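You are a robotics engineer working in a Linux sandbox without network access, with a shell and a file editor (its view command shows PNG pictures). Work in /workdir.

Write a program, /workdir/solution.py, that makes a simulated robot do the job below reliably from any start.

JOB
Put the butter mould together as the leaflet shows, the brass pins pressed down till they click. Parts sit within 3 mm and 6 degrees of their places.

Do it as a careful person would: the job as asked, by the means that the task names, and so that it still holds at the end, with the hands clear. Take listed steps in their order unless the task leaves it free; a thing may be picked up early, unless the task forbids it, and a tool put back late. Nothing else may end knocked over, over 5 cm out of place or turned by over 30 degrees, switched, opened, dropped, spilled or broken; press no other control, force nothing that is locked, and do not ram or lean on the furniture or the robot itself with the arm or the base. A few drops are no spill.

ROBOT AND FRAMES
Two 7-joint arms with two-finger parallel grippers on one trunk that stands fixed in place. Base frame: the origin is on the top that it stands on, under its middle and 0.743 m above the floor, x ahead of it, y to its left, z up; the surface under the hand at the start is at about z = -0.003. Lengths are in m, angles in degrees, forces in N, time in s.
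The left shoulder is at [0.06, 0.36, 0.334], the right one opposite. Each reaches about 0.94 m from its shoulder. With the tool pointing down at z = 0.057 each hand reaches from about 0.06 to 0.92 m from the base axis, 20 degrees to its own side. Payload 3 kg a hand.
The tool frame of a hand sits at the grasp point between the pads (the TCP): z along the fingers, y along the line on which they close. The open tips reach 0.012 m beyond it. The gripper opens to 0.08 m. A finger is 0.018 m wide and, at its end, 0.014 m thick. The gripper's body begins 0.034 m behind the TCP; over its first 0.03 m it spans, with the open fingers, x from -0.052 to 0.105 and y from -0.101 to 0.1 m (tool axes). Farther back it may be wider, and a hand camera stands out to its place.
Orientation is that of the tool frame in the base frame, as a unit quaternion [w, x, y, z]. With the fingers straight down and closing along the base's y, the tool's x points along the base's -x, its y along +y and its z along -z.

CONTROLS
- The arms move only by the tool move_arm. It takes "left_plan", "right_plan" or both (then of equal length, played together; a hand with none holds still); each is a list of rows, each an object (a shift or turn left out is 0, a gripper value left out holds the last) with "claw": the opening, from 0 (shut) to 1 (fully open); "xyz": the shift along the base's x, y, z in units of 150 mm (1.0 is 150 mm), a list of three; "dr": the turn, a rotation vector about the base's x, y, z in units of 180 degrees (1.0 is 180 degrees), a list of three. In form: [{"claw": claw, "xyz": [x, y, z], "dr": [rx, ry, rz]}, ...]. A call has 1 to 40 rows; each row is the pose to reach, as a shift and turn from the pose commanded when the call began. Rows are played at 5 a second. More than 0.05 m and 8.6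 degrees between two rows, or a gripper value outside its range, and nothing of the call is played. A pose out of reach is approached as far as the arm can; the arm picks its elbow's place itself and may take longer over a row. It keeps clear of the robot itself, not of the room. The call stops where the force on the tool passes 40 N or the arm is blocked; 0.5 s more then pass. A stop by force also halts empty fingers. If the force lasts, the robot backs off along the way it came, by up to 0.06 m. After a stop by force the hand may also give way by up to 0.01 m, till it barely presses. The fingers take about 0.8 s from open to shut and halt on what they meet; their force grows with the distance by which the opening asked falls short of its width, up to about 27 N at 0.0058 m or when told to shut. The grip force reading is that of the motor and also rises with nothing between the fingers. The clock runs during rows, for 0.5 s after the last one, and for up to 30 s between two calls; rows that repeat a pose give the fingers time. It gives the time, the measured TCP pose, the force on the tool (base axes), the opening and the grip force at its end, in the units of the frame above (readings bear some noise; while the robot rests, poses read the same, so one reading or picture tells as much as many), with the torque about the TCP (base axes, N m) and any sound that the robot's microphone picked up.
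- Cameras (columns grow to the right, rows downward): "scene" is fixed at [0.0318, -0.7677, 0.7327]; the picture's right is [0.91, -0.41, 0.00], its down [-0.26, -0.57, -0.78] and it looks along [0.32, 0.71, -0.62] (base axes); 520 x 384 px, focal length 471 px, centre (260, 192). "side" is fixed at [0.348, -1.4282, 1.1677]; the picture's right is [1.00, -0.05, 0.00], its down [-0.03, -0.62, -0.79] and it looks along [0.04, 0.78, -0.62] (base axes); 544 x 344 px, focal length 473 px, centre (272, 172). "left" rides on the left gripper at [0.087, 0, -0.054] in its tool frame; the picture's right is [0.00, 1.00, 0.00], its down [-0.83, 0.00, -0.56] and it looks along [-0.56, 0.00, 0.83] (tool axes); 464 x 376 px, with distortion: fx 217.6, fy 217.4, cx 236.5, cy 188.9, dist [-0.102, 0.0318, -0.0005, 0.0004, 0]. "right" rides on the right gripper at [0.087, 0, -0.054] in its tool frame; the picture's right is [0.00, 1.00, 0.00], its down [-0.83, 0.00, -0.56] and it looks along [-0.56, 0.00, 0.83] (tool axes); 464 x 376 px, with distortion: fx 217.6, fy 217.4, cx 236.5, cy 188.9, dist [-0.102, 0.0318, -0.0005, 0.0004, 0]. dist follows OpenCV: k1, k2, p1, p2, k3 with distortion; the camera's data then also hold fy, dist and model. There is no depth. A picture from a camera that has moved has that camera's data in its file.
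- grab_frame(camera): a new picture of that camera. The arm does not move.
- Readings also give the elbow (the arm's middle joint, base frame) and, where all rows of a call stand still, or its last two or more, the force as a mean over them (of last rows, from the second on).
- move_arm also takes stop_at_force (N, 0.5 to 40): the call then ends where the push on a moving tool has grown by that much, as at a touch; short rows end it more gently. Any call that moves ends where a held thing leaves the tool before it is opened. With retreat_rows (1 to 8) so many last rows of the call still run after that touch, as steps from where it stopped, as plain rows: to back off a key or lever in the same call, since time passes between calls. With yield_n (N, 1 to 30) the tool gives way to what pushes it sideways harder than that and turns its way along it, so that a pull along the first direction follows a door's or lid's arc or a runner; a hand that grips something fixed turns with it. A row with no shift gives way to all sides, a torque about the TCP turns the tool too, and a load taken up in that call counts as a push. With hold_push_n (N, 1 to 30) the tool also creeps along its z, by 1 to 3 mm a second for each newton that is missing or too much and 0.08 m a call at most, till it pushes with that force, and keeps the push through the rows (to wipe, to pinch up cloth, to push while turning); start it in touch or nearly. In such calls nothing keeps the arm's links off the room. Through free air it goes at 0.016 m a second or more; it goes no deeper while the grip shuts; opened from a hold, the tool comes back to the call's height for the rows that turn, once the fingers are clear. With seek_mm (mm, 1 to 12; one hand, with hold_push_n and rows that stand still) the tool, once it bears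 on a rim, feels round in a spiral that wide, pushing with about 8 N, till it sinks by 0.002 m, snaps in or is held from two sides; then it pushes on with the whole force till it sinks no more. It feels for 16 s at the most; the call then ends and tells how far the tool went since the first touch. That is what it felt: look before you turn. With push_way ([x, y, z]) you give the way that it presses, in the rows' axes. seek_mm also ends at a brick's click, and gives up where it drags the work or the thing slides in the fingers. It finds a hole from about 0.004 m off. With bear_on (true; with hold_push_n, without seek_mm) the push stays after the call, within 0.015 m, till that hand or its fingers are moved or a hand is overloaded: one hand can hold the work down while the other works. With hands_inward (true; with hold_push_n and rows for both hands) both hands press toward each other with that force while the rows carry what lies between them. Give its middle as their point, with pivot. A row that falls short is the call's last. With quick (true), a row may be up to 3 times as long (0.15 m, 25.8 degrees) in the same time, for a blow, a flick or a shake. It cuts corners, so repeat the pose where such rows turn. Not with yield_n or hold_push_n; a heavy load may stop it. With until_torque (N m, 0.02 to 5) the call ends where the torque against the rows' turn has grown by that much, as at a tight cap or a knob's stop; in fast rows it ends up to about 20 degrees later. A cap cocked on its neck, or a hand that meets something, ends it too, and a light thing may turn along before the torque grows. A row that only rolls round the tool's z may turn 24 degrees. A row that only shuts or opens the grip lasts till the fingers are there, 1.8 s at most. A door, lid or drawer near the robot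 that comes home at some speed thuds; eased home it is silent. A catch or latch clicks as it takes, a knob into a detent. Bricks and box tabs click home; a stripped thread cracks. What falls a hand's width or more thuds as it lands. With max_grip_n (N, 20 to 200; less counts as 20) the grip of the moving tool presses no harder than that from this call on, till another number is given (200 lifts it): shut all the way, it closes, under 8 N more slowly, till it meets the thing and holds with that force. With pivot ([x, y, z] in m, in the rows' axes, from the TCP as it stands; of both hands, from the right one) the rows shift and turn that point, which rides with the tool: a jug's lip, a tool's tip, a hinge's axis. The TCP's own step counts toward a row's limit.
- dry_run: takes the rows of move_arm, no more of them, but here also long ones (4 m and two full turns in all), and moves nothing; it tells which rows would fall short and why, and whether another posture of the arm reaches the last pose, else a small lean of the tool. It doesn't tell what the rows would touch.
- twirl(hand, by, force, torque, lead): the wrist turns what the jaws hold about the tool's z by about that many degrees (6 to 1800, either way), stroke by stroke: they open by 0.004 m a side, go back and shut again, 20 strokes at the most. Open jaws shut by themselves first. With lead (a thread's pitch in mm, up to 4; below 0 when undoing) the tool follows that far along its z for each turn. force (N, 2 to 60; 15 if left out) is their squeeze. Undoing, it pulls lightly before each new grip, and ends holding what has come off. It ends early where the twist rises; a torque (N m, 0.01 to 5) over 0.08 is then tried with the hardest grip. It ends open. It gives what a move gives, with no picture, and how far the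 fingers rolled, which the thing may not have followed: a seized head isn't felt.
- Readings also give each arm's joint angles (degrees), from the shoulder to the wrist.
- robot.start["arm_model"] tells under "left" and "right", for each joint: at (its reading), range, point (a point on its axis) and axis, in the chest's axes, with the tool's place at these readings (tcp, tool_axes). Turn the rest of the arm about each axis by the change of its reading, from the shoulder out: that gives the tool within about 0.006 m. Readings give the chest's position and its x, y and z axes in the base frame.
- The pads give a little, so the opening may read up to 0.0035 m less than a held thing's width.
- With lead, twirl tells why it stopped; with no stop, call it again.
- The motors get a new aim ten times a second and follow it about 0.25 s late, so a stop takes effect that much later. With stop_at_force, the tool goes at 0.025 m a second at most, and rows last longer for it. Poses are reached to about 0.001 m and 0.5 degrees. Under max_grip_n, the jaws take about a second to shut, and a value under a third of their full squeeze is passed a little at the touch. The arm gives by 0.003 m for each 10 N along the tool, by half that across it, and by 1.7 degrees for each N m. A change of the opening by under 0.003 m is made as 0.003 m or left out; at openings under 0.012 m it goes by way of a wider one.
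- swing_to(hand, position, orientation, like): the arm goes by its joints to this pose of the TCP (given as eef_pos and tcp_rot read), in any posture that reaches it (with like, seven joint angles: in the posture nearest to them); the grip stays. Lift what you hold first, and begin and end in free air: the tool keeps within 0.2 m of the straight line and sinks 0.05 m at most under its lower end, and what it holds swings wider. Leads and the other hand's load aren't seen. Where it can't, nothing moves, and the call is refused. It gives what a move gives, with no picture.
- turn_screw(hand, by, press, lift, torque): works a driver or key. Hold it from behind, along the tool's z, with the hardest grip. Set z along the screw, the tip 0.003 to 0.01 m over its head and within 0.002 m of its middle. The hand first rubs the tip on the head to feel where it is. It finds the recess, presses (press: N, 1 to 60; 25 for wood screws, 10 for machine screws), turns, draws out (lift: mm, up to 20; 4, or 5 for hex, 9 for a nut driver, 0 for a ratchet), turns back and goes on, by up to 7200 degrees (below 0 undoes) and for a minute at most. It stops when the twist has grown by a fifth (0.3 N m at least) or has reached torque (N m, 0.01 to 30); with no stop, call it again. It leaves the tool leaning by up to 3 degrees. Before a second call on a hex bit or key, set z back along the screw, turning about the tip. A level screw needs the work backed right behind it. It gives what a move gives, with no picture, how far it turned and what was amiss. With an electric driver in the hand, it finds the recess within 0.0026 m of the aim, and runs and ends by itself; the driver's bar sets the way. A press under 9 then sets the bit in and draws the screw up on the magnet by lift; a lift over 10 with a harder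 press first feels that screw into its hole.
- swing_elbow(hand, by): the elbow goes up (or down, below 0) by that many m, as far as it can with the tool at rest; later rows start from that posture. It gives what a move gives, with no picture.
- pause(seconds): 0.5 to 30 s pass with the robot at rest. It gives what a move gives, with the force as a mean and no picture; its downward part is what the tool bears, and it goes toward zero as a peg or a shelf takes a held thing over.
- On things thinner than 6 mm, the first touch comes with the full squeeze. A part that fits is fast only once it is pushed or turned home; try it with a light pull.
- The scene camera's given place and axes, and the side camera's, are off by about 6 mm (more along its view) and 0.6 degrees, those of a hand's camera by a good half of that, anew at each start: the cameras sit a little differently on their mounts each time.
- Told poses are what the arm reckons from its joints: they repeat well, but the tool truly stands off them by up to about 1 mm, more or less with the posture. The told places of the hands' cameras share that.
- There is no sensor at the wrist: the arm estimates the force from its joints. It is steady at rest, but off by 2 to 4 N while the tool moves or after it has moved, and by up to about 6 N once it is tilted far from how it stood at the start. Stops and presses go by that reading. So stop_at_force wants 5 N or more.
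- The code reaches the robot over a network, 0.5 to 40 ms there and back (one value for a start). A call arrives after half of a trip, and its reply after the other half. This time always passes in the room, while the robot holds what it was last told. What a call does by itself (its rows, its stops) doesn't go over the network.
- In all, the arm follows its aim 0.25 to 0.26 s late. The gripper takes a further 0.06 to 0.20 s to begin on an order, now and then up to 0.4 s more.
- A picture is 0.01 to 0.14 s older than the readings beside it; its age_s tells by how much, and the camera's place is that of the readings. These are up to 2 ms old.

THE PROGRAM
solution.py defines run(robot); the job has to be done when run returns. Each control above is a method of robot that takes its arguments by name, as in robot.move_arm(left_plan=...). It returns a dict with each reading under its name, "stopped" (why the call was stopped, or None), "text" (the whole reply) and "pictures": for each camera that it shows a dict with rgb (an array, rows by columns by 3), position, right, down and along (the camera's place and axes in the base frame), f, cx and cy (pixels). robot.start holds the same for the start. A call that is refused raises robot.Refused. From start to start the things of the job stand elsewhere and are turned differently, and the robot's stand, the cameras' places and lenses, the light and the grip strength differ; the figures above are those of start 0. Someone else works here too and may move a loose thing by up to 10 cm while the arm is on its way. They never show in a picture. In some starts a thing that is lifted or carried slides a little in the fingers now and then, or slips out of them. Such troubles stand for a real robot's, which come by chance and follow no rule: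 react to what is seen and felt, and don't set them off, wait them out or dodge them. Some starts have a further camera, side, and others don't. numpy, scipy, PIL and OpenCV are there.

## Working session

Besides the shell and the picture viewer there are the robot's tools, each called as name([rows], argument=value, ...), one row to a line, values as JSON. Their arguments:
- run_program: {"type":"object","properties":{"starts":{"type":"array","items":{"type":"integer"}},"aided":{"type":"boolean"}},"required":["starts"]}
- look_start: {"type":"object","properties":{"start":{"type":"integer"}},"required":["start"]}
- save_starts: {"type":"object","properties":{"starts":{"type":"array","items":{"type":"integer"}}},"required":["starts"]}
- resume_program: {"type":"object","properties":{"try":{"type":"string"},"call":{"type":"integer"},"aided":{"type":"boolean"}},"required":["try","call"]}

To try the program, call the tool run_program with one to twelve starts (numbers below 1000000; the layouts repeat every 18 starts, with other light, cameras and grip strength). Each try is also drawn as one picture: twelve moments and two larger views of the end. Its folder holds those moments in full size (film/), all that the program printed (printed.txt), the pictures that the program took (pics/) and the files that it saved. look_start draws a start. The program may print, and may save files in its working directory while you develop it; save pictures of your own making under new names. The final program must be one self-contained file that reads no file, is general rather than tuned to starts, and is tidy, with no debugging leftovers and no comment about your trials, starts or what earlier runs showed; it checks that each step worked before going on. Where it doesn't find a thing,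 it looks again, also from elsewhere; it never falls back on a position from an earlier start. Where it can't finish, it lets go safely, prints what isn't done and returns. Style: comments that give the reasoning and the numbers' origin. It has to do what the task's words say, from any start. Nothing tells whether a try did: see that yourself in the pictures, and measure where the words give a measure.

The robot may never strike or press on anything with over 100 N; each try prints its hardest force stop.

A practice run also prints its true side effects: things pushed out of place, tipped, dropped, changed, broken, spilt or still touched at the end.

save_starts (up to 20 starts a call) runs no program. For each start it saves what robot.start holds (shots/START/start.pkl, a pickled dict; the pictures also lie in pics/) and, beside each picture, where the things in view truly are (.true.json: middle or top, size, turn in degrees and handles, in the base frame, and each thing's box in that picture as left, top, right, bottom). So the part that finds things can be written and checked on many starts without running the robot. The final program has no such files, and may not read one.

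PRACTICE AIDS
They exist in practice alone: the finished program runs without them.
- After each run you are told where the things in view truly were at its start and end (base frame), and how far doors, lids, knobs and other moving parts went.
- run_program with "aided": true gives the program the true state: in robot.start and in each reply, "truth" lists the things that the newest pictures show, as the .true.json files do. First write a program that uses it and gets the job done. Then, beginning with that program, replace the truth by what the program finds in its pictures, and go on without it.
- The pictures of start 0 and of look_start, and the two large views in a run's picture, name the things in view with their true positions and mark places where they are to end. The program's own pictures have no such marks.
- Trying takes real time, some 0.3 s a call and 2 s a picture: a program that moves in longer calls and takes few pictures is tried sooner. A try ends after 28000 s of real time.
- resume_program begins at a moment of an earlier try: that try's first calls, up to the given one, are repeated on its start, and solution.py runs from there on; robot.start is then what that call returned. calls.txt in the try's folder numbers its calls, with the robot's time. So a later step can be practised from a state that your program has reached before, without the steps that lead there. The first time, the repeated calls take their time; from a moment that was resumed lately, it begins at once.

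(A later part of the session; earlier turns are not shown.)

```bash
cd /workdir && sed -n 1,300p src/c_vision.py
```

```text
# ---------------------------------------------------------------------------
# Seeing
# ---------------------------------------------------------------------------

def play(shift_mm, turn_degrees):
    """How far a pose may be off (one sigma) along and about the x, y and z of what carries it."""
    return np.r_[np.broadcast_to(shift_mm, 3) * MM, np.radians(np.broadcast_to(turn_degrees, 3))]


LYING = play((30, 30, 0.5), (0.15, 0.15, 20))  # free on the table; the rest is the arm's own error
SLOTTED = play((1, 1, 0.1), (0.15, 0.15, 1.5))  # it stands on its slot's floor
# A held part, in level axes with y across the pads. These centre it, but it may sink or pivot between them.
HELD = play((0.3, 0.3, 8), 0.3)
PIVOTED = play((0.6, 0.3, 8), (0.5, 5, 0.5))
SLID = play((8, 0.3, 8), (0.5, 10, 0.5))
ASTRAY = play(10, 10)
CHANCE, SEEN, GOOD, SURE = 0.2, 0.45, 0.55, 0.75  # values of Scene.match: a right pose gives 0.55 to 0.95


class Frame:
    """A pose that pictures can correct: its `rest` pose on the parent, and an offset from that.

    The offset goes along and about the axes of a hinge; by default the parent's, at the rest position.
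    """

    def __init__(self, parent, rest, freedom):
        self.put(parent, rest, freedom)

    def put(self, parent, rest, freedom, hinge=None):
        self.parent, self.rest, self.freedom, self.own_hinge, self.offset = parent, rest, freedom, hinge, np.zeros(6)

    def hand_to(self, parent, freedom):
        self.put(parent, inv(parent.T) @ self.T, freedom)

    @property
    def carrier(self):
        return self.parent.T if self.parent else pose()

    @property
    def hinge(self):
        return pose(self.rest[:3, 3]) if self.own_hinge is None else self.own_hinge

    @property
    def local(self):
        return self.hinge @ from_vector(self.offset) @ inv(self.hinge) @ self.rest

    @property
    def T(self):
        return self.carrier @ self.local

    def rides_on(self, other):
        return self is other or (isinstance(self.parent, Frame) and self.parent.rides_on(other))


class Thing(Frame):
    def __init__(self, shape, parent, rest, freedom):
        super().__init__(parent, rest, freedom)
        self.shape = shape
        self.drags = [pose()]  # where each of the robot's own drags has left it, from where it would be without them

    @property
    def boxes(self):
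        return moved(self.T, self.shape.boxes)

    @property
    def middle(self):
        return apply(self.T, self.shape.middle)


def gap_to(things, points):
    """How far each point lies outside all the things."""
    return np.min([thing.shape.outside(apply(inv(thing.T), points)) for thing in things] + [np.ones(len(points))], 0)


def sample(image, pixels, how=cv2.INTER_LINEAR):
    return cv2.remap(image, pixels.astype(np.float32), None, how)


Edges = namedtuple("Edges", "points slopes misses weights colours")


class View(Frame):
    """A hand camera's picture. Its own offset is the error of the arm's told pose."""

    def __init__(self, picture, mount, robot_boxes):
        axes = Rotation.from_matrix(np.c_[picture["right"], picture["down"], picture["along"]]).as_matrix()
        super().__init__(None, pose(picture["position"], axes), play(0.4, 0.09))
        self.mount, self.lens = mount, np.array(picture["dist"], float)
        self.focal, self.centre = np.array([picture["f"], picture["fy"]]), np.array([picture["cx"], picture["cy"]])
        self.image = cv2.GaussianBlur(picture["rgb"].astype(np.float32), (0, 0), 0.6)
        height, width = self.image.shape[:2]
        coarse = np.dstack(np.meshgrid(np.arange(0.5, width, 2), np.arange(0.5, height, 2)))
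        self.rays = self.rays_of(coarse).T.astype(np.float32)
        self.free_depth = np.pad(self.depth_of(robot_boxes)[4:-4, 4:-4], 4)

        # Colours are taken relative to the table's grey: the darker of the nearly neutral pixels.
        logs = np.log(cv2.GaussianBlur(self.image, (0, 0), 0.8) + 10)
        neutral = logs[self.free_depth > 8]
        warmth = neutral[:, 0] - neutral[:, 2]
        neutral = neutral[warmth < np.percentile(warmth, 5) + 0.2]
        grey = np.median(neutral[neutral[:, 1] <= np.percentile(neutral[:, 1], 60)], 0)
        red, green, blue = cv2.split(logs - grey)
        warmth = red - blue  # table within 0.08, walls and leaflet 0.1, drainers 0.25, wood and brass more
        wood = np.clip((warmth - 0.11) / 0.1, 0, 1)
        reddish = np.clip(((red - green) / np.maximum(warmth, 0.01) - 0.33) / 0.08, 0, 1)  # pale 0.32, red 0.42
        light = np.clip((warmth + 0.12 * green - 0.08) / 0.06, 0, 1)
        # For each colour, from 1 where a pixel has it to 0 where it shows the table.
        self.evidence = {"yellow": wood * (1 - 0.25 * reddish), "red": wood * (0.6 + 0.4 * reddish),
                         "brass": np.clip((green - blue - 0.3) / 0.2, 0, 1),  # wood 0.2 to 0.5, brass 0.45 to 1
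                         "light": light, "paper": light * np.clip((0.35 - warmth) / 0.1, 0, 1) * (blue > 0.3)}
        self.gold = np.clip(150 * (green - blue), 0, 255)  # brass mirrors light and dark, but keeps this hue

    @property
    def T(self):
        return self.rest @ from_vector(self.mount.offset + self.offset)

    def project(self, points):
        """Pixel indices and depths. The told centre counts from a pixel's corner, hence the half."""
        x, y, depth = np.moveaxis(apply(inv(self.T), points), -1, 0)
        x, y = (np.where(depth > 0.01, np.clip(c / np.maximum(depth, 0.01), -3, 3), 3) for c in (x, y))
        k1, k2, p1, p2, k3 = self.lens
        r = x * x + y * y
        gain = 1 + r * (k1 + r * (k2 + r * k3)) + 2 * (p1 * y + p2 * x)
        return np.stack([x * gain + p2 * r, y * gain + p1 * r], -1) * self.focal + self.centre - 0.5, depth

    def rays_of(self, pixels):
        """The points at unit depth that these pixels show, in the camera's axes."""
        bent = ((pixels + 0.5 - self.centre) / self.focal).reshape(-1, 1, 2)
        return np.c_[cv2.undistortPoints(bent, np.eye(3), self.lens)[:, 0], np.ones(len(bent))]

    def depth_of(self, boxes):
        """The depth at which each pixel's ray meets one of the boxes; 9 m where it meets none."""
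        depth = np.full(self.rays.shape[1], 9, np.float32)
        for T, size in zip((inv(boxes.T) @ self.T).astype(np.float32), boxes.size.astype(np.float32)):
            slowness = 1 / (T[:3, :3] @ self.rays + 1e-12)
            middle, half = -T[:3, 3:] * slowness, (size[:3, None] + size[3]) * abs(slowness)
            enters, leaves = (middle - half).max(0), (middle + half).min(0)
            depth = np.where((0 < enters) & (enters < leaves), np.minimum(depth, enters), depth)
        return depth.reshape(len(self.image) // 2, -1).repeat(2, 0).repeat(2, 1)

    def behind(self, points, things):
        """Which points the things hide."""
        hidden, eye = np.zeros(len(points), bool), self.T[:3, 3]
        for thing in things:
            back = inv(thing.T)
            hidden |= thing.shape.hides(apply(back, eye), apply(back, points))
        return hidden

    def edges(self, thing, things, reach):
        """Look for the thing's edges within `reach` pixels of where its model puts them.

        For each model point: how many pixels outward the edge lies (miss), how clear it is
        (weight), by how many pixels a shift of the point would move it (slope), and whether
        the colours on its two sides are the expected ones.
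        """
        T, eye = thing.T, self.T[:3, 3]
        points, along, outward = thing.shape.outline(apply(inv(T), eye), 3 / self.focal[0])
        points = apply(T, points)
        pixels, depth = self.project(points)
        column, row = np.clip(pixels + 0.5, 0, np.array(self.free_depth.shape[::-1]) - 1).astype(int).T
        seen = depth.clip(MM) < self.free_depth[row, column]
        if seen.any():
            nearer = points + (eye - points) * 2 * MM / depth[:, None]  # an edge that rests on something shows
            seen &= ~self.behind(nearer, [other for other in things if other is not thing])
        if not seen.any():
            return Edges(points[seen], points[seen], *np.zeros((3, 0)))
        points, pixels = points[seen], pixels[seen]
        motion = (self.project(points[:, None] + 1e-5 * np.eye(3))[0] - pixels[:, None]) / 1e-5
        tangent = np.einsum("nij,ni->nj", motion, along[seen] @ T[:3, :3].T)
        tangent /= norm(tangent, axis=1, keepdims=True)
        normal = tangent[:, ::-1] * (1, -1)
        normal *= np.where(np.einsum("nij,ni,nj->n", motion, outward[seen] @ T[:3, :3].T, normal) < 0, -1, 1)[:, None]
        slopes = np.einsum("nij,nj->ni", motion, normal)

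        def across(steps, aside=0):
            return (pixels + aside * tangent)[:, None] + steps[:, None] * normal[:, None]

        steps = np.arange(-reach - 1, reach + 1.1, 0.5)
        image = np.dstack([self.gold, self.image[..., 2]]) if thing.shape is PIN else self.image
        profile = sum(sample(image, across(steps, k), cv2.INTER_CUBIC) for k in (-1, 0, 1)) / 3
        change, steps = norm(profile[:, 2:] - profile[:, :-2], axis=2), steps[2:-2]
        peaks = (change[:, 1:-1] >= change[:, :-2]) & (change[:, 1:-1] > change[:, 2:])
        # Colour bleeds by about 2 pixels, so the outside is judged at 3.5.
        evidence = self.evidence[thing.shape.colour]
        if thing.shape is PIN:  # brass is yellower than whatever lies behind it
            inside, outside = (sample(self.gold, across(steps + k)) for k in (-2.5, 3.5))
            colours = sample(evidence, across(steps - 2.5)) * np.clip((inside - outside) / 20, 0, 1)
        else:  # wood has the table behind it, or the wood of a known thing; the leaflet has any colour
            beside = eye + 9 * (points + 3.5 * slopes / (slopes ** 2).sum(1, keepdims=True) - eye)
            backed, printed = (self.behind(beside, [other for other in things if (other.shape is LEAFLET) == k])[:, None]
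                               for k in (False, True))
            inside, outside = (sample(evidence, across(steps + k)) for k in (-1, 3.5))
            colours = inside * (1 - abs(np.minimum(2 * outside, 1) - backed) * (1 - 0.7 * printed))
        best = (peaks * change[:, 1:-1] * (0.1 + colours) * np.exp(-(steps / reach) ** 2)).argmax(1)
        rows = np.arange(len(points))
        before, peak, after = (change[rows, best + k] for k in range(3))
        misses = steps[best] + np.clip((before - after) / np.minimum(before - 2 * peak + after, -1e-6), -1, 1) / 4
        weights = np.clip((peak - 4) / 15, 0, 1) * peaks[rows, best]  # grain alone makes about 4 levels a pixel
        return Edges(points, slopes, misses, weights, colours[rows, best])

    def layer(self, image, points):
        return sample(image, self.project(points)[0])

    def lines(self):
        """The straight edges of wood that are over 12 pixels long, as the rays to their ends."""
        detector = cv2.createLineSegmentDetector(scale=1, quant=1)
        red = np.sqrt(self.image[..., 0] * 255)  # the root lightens the shadows
        found = [detector.detect(image.astype(np.uint8))[0] for image in (red, self.gold)] + [np.zeros(4)]
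        ends = np.concatenate([each.reshape(-1, 2, 2) for each in found if each is not None])
        wood = cv2.dilate(self.evidence["yellow"] * (self.free_depth > 8), np.ones((5, 5)))
        wanted = (norm(BOTH @ ends, axis=1) > 12) & (sample(wood, ends.mean(1)[None])[0] > 0.7)
        return unit(self.rays_of(ends) @ self.T[:3, :3].T).reshape(-1, 2, 3)[wanted]


def wires(views, centre, radius):
    """The straight edges in space, as pairs of ends, that at least three of the pictures agree on."""
    lines = [view.lines() for view in views]
    in_view = np.repeat(np.eye(len(views)), list(map(len, lines)), 0)
    rays, eyes = np.concatenate(lines), in_view @ [view.T[:3, 3] for view in views]
    normals = unit(np.cross(rays[:, 0], rays[:, 1]))  # each line spans a plane with its camera

    def support(ends, k):
        """The share of an edge's length that line k covers, fading out at 2 pixels (0.009 rad) beside it."""
        a, b = np.moveaxis(unit(ends - eyes[k, None]), 1, 0)
        off = abs(rays[k] @ unit(np.cross(a, b))[..., None]).max((1, 2), initial=0)
        at = ((rays[k] - a[:, None]) @ (b - a)[..., None])[..., 0] / (((b - a) ** 2).sum(1, keepdims=True) + 1e-12)
        return abs(at.clip(0, 1) @ BOTH) * np.clip(1.5 - off / 0.006, 0, 1)

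    def votes(shares):
        return np.minimum(shares @ in_view, 1).sum(-1)

    guesses, offsets = [], (eyes * normals).sum(1)
    for line, (eye, pair) in enumerate(zip(eyes, rays)):  # cut it with the planes of all other lines
        ends = eye + pair * ((offsets - normals @ eye)[:, None] / (normals @ pair.T + 1e-12))[..., None]
        k = np.flatnonzero((abs(normals @ normals[line]) < 0.97) & (norm(ends - centre, axis=2).max(1) < radius))
        ends = ends[k[support(ends[k], k) > 0.4]]
        if len(ends):
            shares = np.zeros((len(ends), len(rays)))
            guess, k = np.nonzero(abs(ends.mean(1) @ normals.T - offsets) < 4 * MM)
            shares[guess, k] = support(ends[guess], k)
            best = votes(shares).argmax()
            guesses.append(((votes(shares[best]) - 2) * norm(BOTH @ ends[best]) ** 0.5, line, shares[best], ends[best]))
    unused, found = np.ones(len(rays), bool), []
    for _, line, shares, ends in sorted(guesses, reverse=True):
        if unused[line] and votes(shares * unused) > 2.2:  # a line shows one edge only, which rules out most ghosts
            found.append(ends)
            unused &= shares == 0
    return found


def poses_on(shape, edges, count):
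    """Distinct poses at which a shape has an edge on one of these edges, and lies best on the others."""
    def dotted(lines, step):
        return np.vstack([np.linspace(a, b, 2 + int(norm(b - a) / step)) for a, b in lines])

    spins = np.array([turn("z", a) for a in range(0, 360, 8)])
    own = [(norm(b - a), inv(pointing(a, b))) for pair in shape.ends for a, b in (pair, pair[::-1])]
    poses = [pointing(a, b) @ spins @ back for pair in edges for a, b in (pair, pair[::-1])
             for length, back in own if length > 0.3 * shape.radius and -0.6 * length < norm(b - a) - length < 0.02]
    if not poses:
        return
    poses, tree, points = np.concatenate(poses), KDTree(dotted(shape.ends, MM)), dotted(edges, 0.015)
    gaps = tree.query((points - poses[:, None, :3, 3]) @ poses[:, :3, :3], distance_upper_bound=5 * MM)[0]
    scores = np.maximum(5 * MM - gaps, 0).sum(1)
    probes = np.c_[shape.grips[0], np.ones(8)].T
    places = poses @ probes
    for _ in range(count):
        best = poses[scores.argmax()]
        yield best
        for E in equal_turns(shape):
            scores[abs(places - best @ E @ probes).max((1, 2)) < 8 * MM] = -1


def pin_poses(views, ground, radius, known):
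    """Likely poses of pins round a point on the table, among the known boxes.

    A head is a spot, and its shaft a line from there, that is yellower than all round it.
    """
    depths, images = [np.minimum(view.free_depth, view.depth_of(known)) for view in views], []
    for view, depth in zip(views, depths):
        gold = np.maximum(view.gold, 60)  # pale wood has that much, so it equals the table
        spots = cv2.morphologyEx(gold, cv2.MORPH_TOPHAT, np.ones((21, 21)))
        spots[cv2.erode(depth, np.ones((7, 7))) < 8] /= 6  # there the yellow may be a known thing's own
        images.append(np.sqrt(cv2.GaussianBlur(np.minimum(spots, 15), (0, 0), 2)))  # a dim shaft has 15

    def yellowness(points):
        total, number = 0, 1
        for view, image, limit in zip(views, images, depths):
            pixels, depth = view.project(points)
            seen = depth < sample(limit, pixels, cv2.INTER_NEAREST)
            total, number = total + seen * sample(image, pixels), number + seen
        return (total / number) ** 2 * (points[..., 2] > ground[2])

    grid = np.mgrid[-radius:radius:0.005, -radius:radius:0.005, 0.005:0.13:0.005].T + ground
    grid, chance = np.concatenate(grid), np.random.default_rng(0)
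    scores = yellowness(grid)
    for _ in range(10):
        head, way = grid.reshape(-1, 3)[scores.argmax()], np.zeros(3)
        scores[norm(grid - head, axis=2) < 0.02] = 0
        for spread in (1, 1, 1, 0.3):  # random lines, ever closer round the best so far
```

```bash
cd /workdir && sed -n 300,584p src/c_vision.py
```

```text
        for spread in (1, 1, 1, 0.3):  # random lines, ever closer round the best so far
            ways = unit(way + 0.1 * spread * chance.normal(size=(4000, 1, 3)))
            heads = head + spread * chance.normal(0, 3 * MM, ways.shape) + way * chance.normal(0, 0.02, (4000, 1, 1))
            lines = heads + ways * np.linspace(0, 0.096, 16)[:, None]
            head, *_, tip = lines[yellowness(np.hstack([lines, heads + cuboid(9, 9, 9)])).sum(1).argmax()]
            way = unit(tip - head)
        yield pointing(tip, head)


class Scene:
    """The table, the things found on it so far, and the ways to measure them."""

    def __init__(self):
        self.table = Frame(None, pose(), play((0.001, 0.001, 10), (0.02, 0.02, 0.001)))
        self.things = []

    def group(self, thing):
        """The thing with all that sits on it."""
        return [other for other in self.things if other.rides_on(thing)]

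    def adjust(self, views, free, reaches=(8, 5, 3, 2, 2)):
        """Move the free frames till the models' edges lie on the pictures' (robust least squares)."""
        moving = [thing for thing in self.things if any(thing.rides_on(frame) for frame in free)
                  and (thing.shape is not LEAFLET or thing in free)]  # its model is too rough to calibrate on
        stiffness = np.concatenate([frame.freedom for frame in free]) ** -2
        # What lies loose has no place to be drawn back to; there the stiffness only damps the steps.
        anchor = stiffness * np.concatenate([frame.freedom < play(20, 15) for frame in free])
        for reach in reaches:
            rows = []
            for view, thing in itertools.product(views, moving):
                edges = view.edges(thing, self.things, reach)
                effect = np.zeros((len(edges.points), len(stiffness)))
                for k, frame in enumerate(free):
                    sign = thing.rides_on(frame) - (frame in (view, view.mount))
                    if sign:
                        T = frame.carrier @ frame.hinge @ pose(frame.offset[:3]) if sign > 0 else view.T
                        moments = np.cross(edges.points - T[:3, 3], edges.slopes)
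                        effect[:, 6 * k:6 * k + 6] = sign * np.c_[edges.slopes @ T[:3, :3], moments @ T[:3, :3]]
                rows.append((effect, edges.misses, edges.weights * (0.2 + 0.8 * edges.colours)))
            effect, misses, weights = (np.concatenate(column) for column in zip(*rows))
            offsets, step = np.concatenate([frame.offset for frame in free]), np.zeros(len(stiffness))
            for tolerance in reach / np.array([1, 2, 4, 5]):  # what stays far off is some other edge
                weighted = effect.T * weights / (1 + ((misses - effect @ step) / tolerance) ** 2)
                step = np.linalg.solve(weighted @ effect + np.diag(stiffness), weighted @ misses - anchor * offsets)
            for frame, offset in zip(free, (offsets + step).reshape(-1, 6)):
                frame.offset = offset

    def match(self, things, views, apart=()):
        """How well the pictures bear the models out (0 to 1), and on how many edge points.

        It is the share of points that have an edge within a pixel, between the right
        colours. Points on the things in `apart` are left out: such edges may be theirs.
        """
        good = []
        for view, thing in itertools.product(views, things):
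            edges = view.edges(thing, self.things, 2)
            near = abs(edges.misses) < (1.5 if thing.shape is PIN else 1)  # hue is more blurred
            good.extend((near * np.minimum(3 * edges.weights, 1) * edges.colours)[gap_to(apart, edges.points) > 2 * MM])
        return sum(good) / (len(good) + 5 * len(views)), len(good)

    def floor(self, centre, cells, cell):
        """A square grid on the table's plane, along its edges."""
        line = np.arange(-cells, cells + 1) * cell
        x, y, _ = apply(inv(self.table.T), centre)
        return apply(self.table.T, np.dstack(np.meshgrid(line + x, line + y, 0, indexing="ij")))

    def find_table(self, views):
        """Lay the table's rectangle over its colour, in a map of 1 cm cells round the robot."""
        floor = apply(pose((0, 0, self.table.T[2, 3])), np.dstack(np.mgrid[-150:151, -150:151, :1]) * 0.01)
        dark = np.zeros(floor.shape[:2], np.float32)
        for view in views:  # things can hide the table but not feign it, so seeing it counts double
            dark += view.layer((2 - 3 * view.evidence["light"]) * (view.free_depth > 8), floor)
        dark, best = dark.clip(-1, 1), []
        for yaw in np.arange(-90, 90, 0.5):
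            turned_map = cv2.warpAffine(dark, cv2.getRotationMatrix2D((150, 150), -yaw, 1), dark.shape)
            fill = cv2.blur(turned_map, np.round(TABLE[::-1] / 0.01).astype(int))[150:]  # the robot is on its near half
            i, j = np.unravel_index(fill.argmax(), fill.shape)
            best.append((fill.max(), turn("z", yaw) @ pose((i * 0.01, j * 0.01 - 1.5, 0))))
        fill, self.table.rest = max(best, key=lambda entry: entry[0])
        self.dark = dark  #DEV
        return fill

    def template(self, thing, cell):
        """Points on top of the group (weights adding up to 1) and in a ring round it (to -1).

        Rows are x, y from the thing, height over the table, weight.
        """
        origin = self.table.T @ pose((*thing.rest[:2, 3], 0))
        group = [(member.shape, inv(origin) @ member.T) for member in self.group(thing)]
        corners, rim = np.vstack([apply(T, shape.corners) for shape, T in group]), np.array([4.5, 4.5, 0]) * cell
        grid = np.stack(np.meshgrid(*map(np.arange, corners.min(0) - rim, corners.max(0) + rim, [cell] * 3)), -1)
        gaps = [shape.outside(apply(inv(T), grid.reshape(-1, 3))) for shape, T in group]
        solid = np.min(gaps, 0).reshape(grid.shape[:3]) < cell / 4
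        top, covered = (solid * grid[..., 2]).max(2), solid.any(2).astype(np.uint8)
        ring = cv2.dilate(covered, np.ones((7, 7))) > cv2.dilate(covered, np.ones((3, 3)))
        rows = []
        for where, height, weight, count in ((covered > 0, top, 1, 120), (ring, 0 * top, -0.5, 70),
                                             (ring, cv2.dilate(top, np.ones((7, 7))), -0.5, 70)):
            points = np.c_[grid[where][:, 0, :2], height[where]]
            points = points[np.random.default_rng(len(rows)).permutation(len(points))[:count]]
            rows.append(np.c_[points, np.full(len(points), weight / len(points))])
        return np.vstack(rows)

    def unexplained(self, view, known):
        """Mask of the pixels that look onto the table and show neither the robot nor a known thing."""
        top = Boxes(self.table.T[None], np.array([[*(TABLE / 2 - 0.02), MM, 0]]))
        mask = (view.free_depth > 8) & (view.depth_of(top) < 8)
        for thing in known:
            mask &= view.depth_of(grown(thing.boxes, 3 * MM)) > 8
        return mask.astype(np.float32)

    def candidates(self, thing, views, centre, radius, count):
        """Rest poses, level shifts and turns of its own, at which its colour fills its template best."""
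        cell = 0.015 if thing.shape is LEAFLET else 0.005
        template = self.template(thing, cell)
        pad, half = int(norm(template[:, :2], axis=1).max() / cell) + 2, int(radius / cell)
        floor = self.floor(centre, half + pad, cell)
        masks = [self.unexplained(view, [t for t in self.things if not t.rides_on(thing)]) for view in views]
        images = [np.dstack([(2 * view.evidence[thing.shape.colour] - 1) * mask, mask])
                  for view, mask in zip(views, masks)]
        levels, layers = np.round(template[:, 2] / (2 * cell)), {}
        for level in set(levels):
            total = sum(view.layer(image, floor + (0, 0, 2 * cell * level)) for view, image in zip(views, images))
            layers[level] = total[..., 0] / (total[..., 1] + 0.3)
        # Of turns that look the same, the smallest is taken. The leaflet faces the table's front.
        twofold = thing.T[2, 2] > 0.9 and len(equal_turns(thing.shape)) > 1
        widest = 30 if thing.shape is LEAFLET else 90 if twofold else 180
        yaws = np.arange(-widest, widest, min(widest / 10, 6))
        scores = np.zeros((len(yaws), 2 * half + 1, 2 * half + 1), np.float32)
        for score, yaw in zip(scores, yaws):
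            cells = np.round(apply(turn("z", yaw), template[:, :3])[:, :2] / cell).astype(int) + pad
            for (i, j), level, weight in zip(cells, levels, template[:, 3].tolist()):
                score += weight * layers[level][i:i + len(score), j:j + len(score)]
        found = []
        for _ in range(count):
            k, i, j = np.unravel_index(scores.argmax(), scores.shape)
            x, y, _ = apply(inv(self.table.T), floor[i + pad, j + pad])
            found.append(pose((x, y, thing.rest[2, 3]), (turn("z", yaws[k]) @ thing.rest)[:3, :3]))
            scores[np.arange(k - 4, k + 5) % len(yaws), max(i - 6, 0):i + 7, max(j - 6, 0):j + 7] = -9
        return found

    def overlaps(self, thing):
        others = [other.boxes for other in self.things if not other.rides_on(thing)]
        return bool(others) and clearance(moved(thing.T[None], thing.shape.boxes), joined(others))[0] < -8 * MM

    def best_of(self, thing, starts, views, reaches, count=1):
        """Fit from each (rest, offset) in the pictures that show most of it, and keep the best match."""
        results = []
        for thing.rest, thing.offset in starts:
            best = sorted(views, key=lambda view: -self.match([thing], [view])[1])[:count]
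            self.adjust(best, [thing], reaches)
            possible = thing.parent is not self.table or not self.overlaps(thing)
            results.append((possible * self.match(self.group(thing), best)[0], thing.rest, thing.offset))
        match, thing.rest, thing.offset = max(results, key=lambda result: result[0])
        self.results = results  #DEV
        return match

    def find(self, thing, views, centre, radius):
        """Put a thing that lies on the table where it matches best within the radius; returns that match."""
        thing.offset = np.zeros(6)
        starts = [(rest, thing.offset) for rest in self.candidates(thing, views, centre, radius, 8)]
        if thing.shape is LEAFLET:  # it is so large that one picture may show just one of its edges
            return self.best_of(thing, starts, views, (20, 14, 10, 7, 5, 3), len(views))
        return self.best_of(thing, starts, views, (10, 7, 5, 3, 2))

    def guesses(self, thing, others, views, centre, radius):
        """Poses at which a thing may lie, each with its freedom: flat on the table or, for a part, any way at all."""
        def free(points):
            return np.minimum(gap_to(others, points), points[:, 2] - self.table.T[2, 3])

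        shape = thing.shape
        yield thing.T, LYING  # it may only have been shoved
        for rest in resting_poses(shape) if shape.grips else [pose()]:
            thing.put(self.table, rest, LYING)
            self.find(thing, views, centre, radius)
            yield thing.T, LYING
        if shape is PIN:
            ground, known = np.r_[centre[:2], self.table.T[2, 3]], joined([other.boxes for other in others])
            yield from ((T, ASTRAY) for T in pin_poses(views, ground, radius, known))
        elif shape.grips:
            strays = [ends for ends in wires(views, centre, radius) if free(np.linspace(*ends, 5)).clip(0).mean() > 2.5 * MM]
            yield from ((T, ASTRAY) for T in poses_on(shape, strays[:16], 40))

    def locate(self, thing, views, centre, radius):
        """Put a thing where it matches best within the radius, however it lies there; returns that match."""
        others, results = [other for other in self.things if not other.rides_on(thing)], []
        for T, freedom in self.guesses(thing, others, views, centre, radius):
            rest = inv(self.table.T) @ T
            thing.put(self.table, rest, freedom, pose(apply(rest, thing.shape.middle)))
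            self.adjust(views, [thing], (6, 4, 3, 2))
            possible = (apply(thing.local, thing.shape.corners)[:, 2].min() > -5 * MM
                        and gap_to(others, thing.middle[None])[0] > 0)
            # A freer fit gains a little by chance.
            results.append((possible * self.match([thing], views, others)[0] - 0.04 * (freedom is ASTRAY), thing.T))
        match, T = max(results, key=lambda result: result[0])
        thing.put(self.table, inv(self.table.T) @ tidied(thing.shape, T), LYING)
        self.check_grooves(thing, views)
        for other in others:  # what is stuck in a slot, or lies wholly on a drainer or the mould, goes with that
            gap = clearance(moved(T[None], thing.shape.boxes), joined([member.boxes for member in self.group(other)]))[0]
            if (other.shape is BASE or other.shape in RACKS) and gap < 3 * MM < apply(thing.local, thing.shape.corners)[:, 2].min():
                thing.hand_to(other, SLOTTED)
                break
        self.results = results  #DEV
        note('locate', thing, match, np.round(sorted(r[0] for r in results)[-4:], 2))  #DEV
        return match

    def check_grooves(self, side, views):
        """Turn a side's model round if the grooves show on its other face; its outline hardly tells.

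        A groove is 30 % or more darker than the wood next to it, while the grain varies by 5 %.
        """
        if side.shape is not SIDE:
            return
        others, votes = [other for other in self.things if other is not side], 0
        for view, face, end in itertools.product(views, BOTH, BOTH):
            places = [(7, z, (0, face, 0)) for z in (12, 32, 52)] + [(4.5, 32 + 32 * up, (0, 0, up)) for up in BOTH]
            for y, z, normal in places:
                line = apply(side.T, np.array([(end * x, face * y, z) for x in range(47, 75)]) * MM)
                pixels, depth = view.project(line)
                if (unit(view.T[:3, 3] - line[0]) @ side.T[:3, :3] @ normal > 0.3
                        and (sample(view.free_depth, pixels[None]) > depth).all()
                        and not view.behind(line, others).any()):
                    light = np.log(sample(view.image[..., 0], pixels[None])[0] + 10)
                    dip = min(light[:4].mean(), light[-4:].mean()) - light[7:-7].min()
                    votes += face * (np.clip(dip, 0, 0.3) - 0.15)
        note('grooves', votes)  #DEV
        if votes < -0.2:
            side.put(side.parent, side.local @ turn("z", 180), side.freedom)

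    def track(self, thing, view):
        """Measure a thing on the table anew, searching the 10 cm it may have been moved. False if it is gone."""
        before, centre = (thing.rest, thing.offset), thing.middle
        count = self.match(self.group(thing), [view])[1]
        if count < 30:
            note('unseen', thing)  #DEV
            return True  # its place does not show
        match = self.best_of(thing, [before], [view], (4, 3, 2, 2))
        for search in (lambda: self.best_of(thing, [before], [view], (10, 7, 5, 3, 2)),
                       lambda: self.find(thing, [view], centre, 0.14)):
            if match < SURE or norm(thing.middle - centre) > 4 * MM:
                fitted, other = (thing.rest, thing.offset), search()
                if other > match + 1 / np.sqrt(count):  # more than chance gains, on that many points
                    match = other
                else:
                    thing.rest, thing.offset = fitted
        match, count = self.match(self.group(thing), [view])
        note('track', thing, match, count)  #DEV
        if match < SEEN or count < 20:
            thing.rest, thing.offset = before
            return False
        return True

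    def follow(self, part, views):
        """Measure a held part; returns the match.

        A single picture hardly shows depth, so there a freer fit counts only if it is clearly better.
        """
        level = Rotation.align_vectors([(0, 1, 0), part.parent.T[2, :3]], np.eye(3)[1:], [np.inf, 1])[0].as_matrix()
        part.put(part.parent, part.local, HELD, pose(axes=level))

        usual = self.match([part], views)[1] + 1

        def fit(freedom, *starts):
            part.freedom, results = freedom, []
            for x, z, pitch in itertools.product(*starts):
                part.offset = play((x, 0, z), (0, pitch, 0))
                self.adjust(views, [part], (4, 3, 2) if freedom is HELD else (6, 4, 3, 2))
                match, count = self.match([part], views)
                # Each point counts by what it has over chance, so a pose gains nothing by hiding edges.
                results.append((CHANCE + (match - CHANCE) * count / usual, part.offset))
            return max(results, key=lambda result: result[0])

        match, offset = fit(HELD, [0], (0, -4, -8, -13, 4), [0])
        if part.shape is not PIN or len(views) > 1:  # the holding hand sees little of a pin but its head
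            pivoted = fit(PIVOTED, [0], (0, offset[2] / MM), (0, -3, 3, -9, 9))
            if pivoted[0] > match + 0.1 * (part.shape is END and len(views) == 1):  # an end piece it sees edge-on
                match, offset = pivoted
            if match < GOOD:
                slid = fit(SLID, (0, -8, 8), (0, -10, -20), (0, -15, 15, -30, 30))
                note('slid', part, slid[0])  #DEV
                if slid[0] > match + 0.2 / len(views):
                    match, offset = slid
        part.offset = offset
        note('held', len(views), part, match)  #DEV
        return match
```

```bash
cd /workdir && cp -r src src_v7 && cat dev/sv.py && cat dev/lib.py && cat dev/ed.py && cat src/z_rec.py && cat n.sh k.sh && ls runs | tr '\n' ' '
```

```text
from lib import *
import glob,multiprocessing as mp
def runs():
    d={}
    for r in sorted(glob.glob('/workdir/runs/*')):
        n=int(r.split('/')[-1][:3])
        if n>=12 and os.path.exists(r+'/log.pkl') and 'calibrated' in open(r+'/notes.txt').read():d[r.split('start')[1]]=r.split('/')[-1]
    return list(d.values())
def cut(run):
    f=f'/workdir/dev/sv/{run}.pkl'
    if not os.path.exists(f):
        L=pickle.load(open(f'/workdir/runs/{run}/log.pkl','rb'));N=open(f'/workdir/runs/{run}/notes.txt').read().split('\n')
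        end=int(next(l for l in N if 'calibrated' in l).split('>')[0])
        os.makedirs('/workdir/dev/sv',exist_ok=True);pickle.dump(L[:end+1],open(f,'wb'))
    return pickle.load(open(f,'rb'))
def terr2(x,L):
    tr=[t for n,k,o in L for t in o.get('truth',[])]
    c=apply(x.T,(x.shape.corners.min(0)+x.shape.corners.max(0))/2);yaw=np.degrees(np.arctan2(x.T[1,0],x.T[0,0]));per=180 if x.shape is LONG_DRAINER else 360/len(equal_turns(x.shape))
    e=[np.r_[(c-t['centre'])*1e3,(yaw-t['yaw']-90*(x.shape is LEAFLET)+per/2)%per-per/2] for t in tr if NAMES.get(t['name']) is x.shape]
    return min(e,key=lambda v:norm(v[:3])).round(1) if e else np.zeros(4)
def replay(run,last=False):
    L=cut(run);idx=[i for i,l in enumerate(L) if l[0]=='grab_frame']
    if last:idx=idx[-13:]
    elif len(idx)==22:idx=idx[:9]+idx[-4:]
    else:idx=idx[:13]
    j=Job(Fake(dict(L[0][2])));out=[];V=[]
    def pic(*a):
        i=idx.pop(0);rd=dict(L[0][2])
        for n,k,o in L[:i]:rd.update(o)
        h=L[i][1]['camera'];v=View(L[i][2]['pictures'][h],getattr(j,h).mount,joined([j.feet]+[Arm(None,a,rd).boxes for a in('left','right')]));v.i=i;v.hand=h;V.append(v);return v
    j.picture=pic;j.swing=lambda*a:0;j.rate=lambda*a:(np.zeros((1,7)),np.zeros(1));j.look_at=lambda*a:[pic()] if idx else []
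    for a in j.arms:a.move=lambda*a,**k:0
    def nt(k,*a):
        if k=='discover':
            e=terr2(a[0],L);res=j.scene.results;keep=(a[0].rest,a[0].offset);wrong=0
            for m,a[0].rest,a[0].offset in res:
                w=terr2(a[0],L)
                if norm(w[:2])>(60 if a[0].shape is LEAFLET else 15) or abs(w[3])>15:wrong=max(wrong,m)
            a[0].rest,a[0].offset=keep
            out.append('%s %.2f/%.2f(%.0f,%.0f)'%(a[0].shape.name[:2],a[1],wrong,norm(e[:2]),e[2]))
    import lib;lib.note=nt
    t=time.time()
    try:
        j.survey(0);E=np.array([terr2(t,L) for t in j.scene.things if t.shape is not LEAFLET])
        E[[t.shape is PIN for t in j.scene.things if t.shape is not LEAFLET],3]=0
        out.append('| xy %.1f z %.1f yaw %.1f leaf %.0f %.0f'%(norm(E[:,:2],axis=1).max(),E[:,2].mean(),abs(E[:,3]).max(),*(lambda e:(norm(e[:2]),e[3]))(terr2(j.scene.things[0],L))))
    except Setback as e:out.append('FAIL '+str(e))
    return j,V,L,run.split('start')[1].rjust(3)+' '+' '.join(out)+' %.0fs'%(time.time()-t)
def one(r):return replay(r)[3]
if __name__=='__main__':
    cv2.setNumThreads(1)
    with mp.Pool(2) as p:
        for s in p.imap(one,[r for r in runs() if len(sys.argv)<2 or r.split('start')[1] in sys.argv[1:]]):print(s,flush=True)
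import pickle,time,sys,functools,os
exec(''.join(open('/workdir/src/'+f).read() for f in('a_geom.py','b_shapes.py','c_vision.py','d_arm.py','e_job.py') if os.path.exists('/workdir/src/'+f)))
np.set_printoptions(suppress=True,linewidth=220)
NAMES={'butter mould base':BASE,'carved print block':BLOCK,'grooved side':SIDE,'end piece':END,'wooden yoke':YOKE,'brass pin':PIN,'butter presser':PRESSER,'long drainer':LONG_DRAINER,'short drainer':SHORT_DRAINER,'leaflet':LEAFLET}
TR=pickle.load(open('/workdir/dev/truth18.pkl','rb'))
U=np.array([1e3]*3+[57.3]*3)
if 'STAND' not in globals():STAND = joined([boxes_around([cuboid(110,110,(0,60)),cuboid((-110,70),56,(60,115))],.005),capsule(np.array([0,0,.11]),(-.12,0,.9),.03)])
def tposes(th): return [(NAMES[t['name']],pose([*t['centre'][:2],t['foot_top_z'][0]])@turn('z',t['yaw']+90*(t['name']=='leaflet'))) for t in th]
def terr(th,tp):
    e=[to_vector(inv(T@E)@th.T)*U for k,T in tp if k is th.shape for E in ([pose(),turn('z',180)] if k is SIDE else equal_turns(k))]
    return min(e,key=lambda v:norm(v)).round(1) if e else None
def load(run):
    L=pickle.load(open(f'/workdir/runs/{run}/log.pkl','rb'));rd=dict(L[0][2]);arms={h:Arm(None,h,rd) for h in('left','right')};V={}
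    for i,(n,k,o) in enumerate(L):
        if n=='grab_frame':
            V[i]=View(o['pictures'][k['camera']],arms[k['camera']].mount,joined([STAND]+[a.boxes for a in arms.values()]));V[i].tool=arms[k['camera']].T
        else: rd.update(o)
    return L,arms,V
def overlay(v,sc,k=2,things=None):
    im=cv2.resize(v.image[:,:,::-1].clip(0,255).astype(np.uint8),None,fx=k,fy=k,interpolation=cv2.INTER_CUBIC)
    for t in things or sc.things:
        e=v.edges(t,sc.things,3)
        for u,r,w in zip(v.project(e.points)[0],e.misses,e.weights):
            cv2.circle(im,tuple(np.round(((u+.5)*k-.5)*16).astype(int)),12,(0,255,0) if abs(r)<1 and w>.2 else(0,0,255),-1,cv2.LINE_AA,4)
    return im
def sheet(ims,c,name='a'):
    ims=list(ims)+[ims[0]*0]*(-len(ims)%c)
    cv2.imwrite(f'/workdir/dev/{name}.png',np.vstack([np.hstack(ims[i:i+c]) for i in range(0,len(ims),c)]))
note=lambda *a:None
BYNAME={s.name:s for s in NAMES.values()}
class Fake:
    def __init__(s,st):s.start=st;s.Refused=KeyError
@functools.cache
def logs(run): return pickle.load(open(f'/workdir/runs/{run}/log.pkl','rb')),pickle.load(open(f'/workdir/runs/{run}/state.pkl','rb'))
def mkview(run,j,i):
    L,S=logs(run);rd=dict(L[0][2])
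    for n,k,o in L[:i]:rd.update(o)
    h=L[i][1]['camera']
    return View(L[i][2]['pictures'][h],getattr(j,h).mount,joined([STAND]+[Arm(None,a,rd).boxes for a in('left','right')]))
def restore(run,i):
    """job as it stood after working on picture i; that view; its arm"""
    L,S=logs(run);rd=dict(L[0][2])
    for n,k,o in L[:i]:rd.update(o)
    j=Job(Fake(rd));st=S[i];sc=j.scene;sc.table.rest,sc.table.offset=st['table'];j.room=ROOM
    for a in j.arms:a.mount.offset=st['mounts'][a.hand]
    sc.things=[Thing(BYNAME[t[0]],None,t[2],t[4]) for t in st['things']]
    for th,t in zip(sc.things,st['things']):
        th.parent=sc.table if t[1]=='table' else getattr(j,t[1]) if isinstance(t[1],str) else sc.things[t[1]];th.offset=t[3]
        if t[5]:j.seated.append(th)
        if th.shape is BASE:j.base=th
    return j,mkview(run,j,i),getattr(j,L[i][1]['camera'])
def err(x,run,i):
    L,S=logs(run);tr=L[i][2].get('truth',[])
    c=apply(x.T,(x.shape.corners.min(0)+x.shape.corners.max(0))/2);yaw=np.degrees(np.arctan2(x.T[1,0],x.T[0,0]));per=360/len(equal_turns(x.shape))
    e=[np.r_[(c-t['centre'])*1e3,(yaw-t['yaw']-90*(x.shape is LEAFLET)+per/2)%per-per/2,np.degrees(np.arccos(min(1,x.T[2,2])))-t['tilt']] for t in tr if NAMES.get(t['name']) is x.shape]
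    return min(e,key=lambda v:norm(v[:3])).round(1) if e else np.full(5,np.nan)
def truths(run,calls,names=('side','end','yoke','pin','block','presser')):
    """true poses of the parts on the base, in its frame"""
    L,S=logs(run)
    for i in calls:
        tr=L[i][2].get('truth',[]);b=[t for t in tr if 'base' in t['name']]
        if not b:continue
        B=inv(pose([*b[0]['centre'][:2],b[0]['foot_top_z'][0]])@turn('z',b[0]['yaw']));out=[]
        for t in tr:
            p=apply(B,t['centre'])*1e3
            if any(n in t['name'] for n in names) and abs(p[0])<110 and abs(p[1])<60:out.append('%s(%.0f %.0f %.0f y%.0f t%.0f)'%(t['name'].split()[-1][:3],*p,(t['yaw']-b[0]['yaw']+90)%180-90,t['tilt']))
        print(i,*out)
def pics(run,a=0,b=9999): return [i for i,l in enumerate(logs(run)[0]) if l[0]=='grab_frame' and a<=i<=b]
def crop(v,th,k=3,size=300,sc=None):
    u=v.project(apply(th.T,th.shape.corners))[0];c=(u.min(0)+u.max(0))/2;h=min(max(np.ptp(u,axis=0).max()/2+8,40),230);k=size/2/h
    im=cv2.warpAffine(v.image[:,:,::-1].clip(0,255).astype(np.uint8),np.array([[k,0,size/2-k*c[0]],[0,k,size/2-k*c[1]]]),(size,size),flags=cv2.INTER_CUBIC)
    if sc:
        e=v.edges(th,sc.things,2)
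        for p,r,w in zip(v.project(e.points)[0],e.misses,e.weights*e.colours):cv2.circle(im,tuple(np.round(((p-c)*k+size/2)*16).astype(int)),14,(0,255,0) if abs(r)<1 and w>.15 else(0,0,255),-1,cv2.LINE_AA,4)
    return im
def label(im,s): cv2.putText(im,str(s),(3,16),0,.5,(0,255,255),1);return im
class Ed:
    def __init__(s,f): s.f='/workdir/src/'+f; s.s=open(s.f).read()
    def __enter__(s): return s
    def __exit__(s,e,*a):
        if e is None: open(s.f,'w').write(s.s)
    def r(s,a,b):
        assert s.s.count(a)==1,(s.s.count(a),a); s.s=s.s.replace(a,b)
    def span(s,a,b,new):
        assert s.s.count(a)==1,(s.s.count(a),a); i=s.s.index(a);j=s.s.index(b,i) if b else len(s.s); s.s=s.s[:i]+new+s.s[j:]


# ======== development recorder (not part of the final file) ========
import pickle as _pk, time as _tm, traceback as _tb
LOG = []; TXT = []; STATE = {}; JOB = []
_NAMES = {'butter mould base':BASE,'carved print block':BLOCK,'grooved side':SIDE,'end piece':END,'wooden yoke':YOKE,'brass pin':PIN,'butter presser':PRESSER,'long drainer':LONG_DRAINER,'short drainer':SHORT_DRAINER,'leaflet':LEAFLET}
_U = np.array([1e3] * 3 + [57.3] * 3)
def _fmt(x):
    if isinstance(x, Thing):
        tr = next((o['truth'] for n, k, o in LOG[::-1] if 'truth' in o and any(_NAMES.get(t['name']) is x.shape for t in o['truth'])), [])
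        c = apply(x.T, (x.shape.corners.min(0) + x.shape.corners.max(0)) / 2); yaw = np.degrees(np.arctan2(x.T[1, 0], x.T[0, 0]))
        per = 360 / len(equal_turns(x.shape))
        e = [np.r_[(c - t['centre']) * 1e3, (yaw - t['yaw'] - 90 * (x.shape is LEAFLET) + per / 2) % per - per / 2, t['tilt']] for t in tr if _NAMES.get(t['name']) is x.shape]
        return '<%s off%s%s>' % (x.shape.name.split()[0], _fmt((x.offset * _U).round(1)), ' err' + _fmt(min(e, key=lambda v: norm(v[:3])).round(1)) if e else '')
    if isinstance(x, Frame): return _fmt((x.offset * _U).round(2))
    if isinstance(x, (np.ndarray, list, tuple)): return '[' + ' '.join('%g' % round(float(v), 3) for v in np.ravel(x)) + ']'
    if isinstance(x, (float, np.floating)): return '%.2f' % x
    return str(x)
def _snap():
    if not JOB: return
    j = JOB[0]; sc = j.scene; key = lambda p: 'table' if p is sc.table else p.hand if isinstance(p, Arm) else sc.things.index(p)
    i = max([i for i, l in enumerate(LOG) if l[0] == 'grab_frame'], default=0)
    STATE[i] = dict(things=[(t.shape.name, key(t.parent), t.rest.copy(), t.offset.copy(), t.freedom, t in j.seated) for t in sc.things], table=(sc.table.rest, sc.table.offset), mounts={a.hand: a.mount.offset for a in j.arms})
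def note(*a): TXT.append('%d> ' % (len(LOG) - 1) + ' '.join(_fmt(x) for x in a))
_real = _run = run; _init = Job.__init__
def _i(s, r): _init(s, r); JOB.append(s)
Job.__init__ = _i
class _Rec:
    def __init__(s, r): s.r = r; s.start = r.start; s.Refused = r.Refused; LOG.append(('start', {}, r.start))
    def __getattr__(s, n):
        def f(**k):
            if n != 'pause' and LOG[-1][0] == 'grab_frame': _snap()
            try: o = getattr(s.r, n)(**k)
            except s.Refused as e:
                LOG.append((n, k, {'refused': str(e)})); note('REFUSED', n, e); raise
            LOG.append((n, k, o))
            h = k.get('hand') or k.get('camera') or ('left' if 'left_plan' in k else 'right')
            x = [l for l in o['text'].split('\n') if l and not l.startswith(('time', 'left_', 'right_', 'chest', 'left joints', 'right joints'))] if n != 'grab_frame' else []
            if h + '_eef_pos' in o and (n != 'pause' or len(x) > 1):
                off = ''
                if 'like' in k and abs(np.array(k['like']) - o[h + '_joint angles']).max() > 8: off = 'OFF ' + _fmt(np.round(k['like']))
                TXT.append('  #%d ' % (len(LOG) - 1) + ' '.join(_fmt(v) for v in (n[:4], h[0], o['time'], np.array(o[h + '_eef_pos']) * 1e3, np.round(o[h + '_joint angles']), o[h + '_wrist_force'], o[h + '_gripper_width'] * 1e3, o['stopped'] or '', ' | '.join(x), off)))
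            return o
        return f
def run(robot):
    t0 = _tm.time()
    try: _run(_Rec(robot))
    finally:
        _snap(); print('cpu', round(_tm.process_time()), 'calls', len(LOG), 'pics', sum(l[0] == 'grab_frame' for l in LOG))
        _pk.dump(LOG, open('log.pkl', 'wb')); _pk.dump(STATE, open('state.pkl', 'wb')); open('notes.txt', 'w').write('\n'.join(TXT) + '\n')
#!/bin/bash
# n.sh run from to : notes between two calls
awk -v a=$2 -v b=$3 '{n=$1; gsub(/[#>]/,"",n); if(n+0>=a && n+0<=b) print}' /workdir/runs/$1/notes.txt | sed -E 's/stopped in row ([0-9]+) \([a-z]+ hand\): the force on the tool changed.*/TOUCH/' | cut -c1-${4:-200}
#!/bin/bash
# k.sh run from to : key notes
./n.sh $1 ${2:-0} ${3:-99999} 400 | grep -E "plan|SETB|locate|stays|knock|DROP|across|slid|> short |> press $4" | sed -E 's/ off\[[^]]*\]//; s/\[0 0 1\]$//' | cut -c1-150
002_start1 003_start0 004_start0 005_start0 007_start0 008_start0 009_start1 009_start25 009_start3 009_start6 010_start0 011_start1 011_start2 011_start3 011_start4 011_start6 011_start8 012_start0 013_start1 013_start11 013_start12 013_start16 013_start17 013_start25 013_start6 013_start8 014_start0 015_start10 015_start13 015_start14 015_start15 015_start2 015_start23 015_start3 015_start9 016_start15 017_start10 017_start13 017_start14 017_start15 017_start25 017_start3 018_start0 018_start10 018_start11 018_start16 018_start2 018_start4 019_start0 019_start1 019_start13 019_start25 020_start2 020_start6 020_start8 020_start9 021_start12 021_start16 021_start17 022_start37 022_start42 022_start43 022_start50 022_start52 022_start53 023_start39 023_start41 023_start44 023_start46 023_start47 023_start48 024_start54 024_start55 024_start56 024_start57 024_start58 024_start59 024_start60 024_start61 024_start62 024_start63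 024_start64 024_start65 025_start72 025_start73 025_start74 025_start75 025_start76 025_start78 025_start79 025_start81 025_start85 025_start87 025_start88 
```

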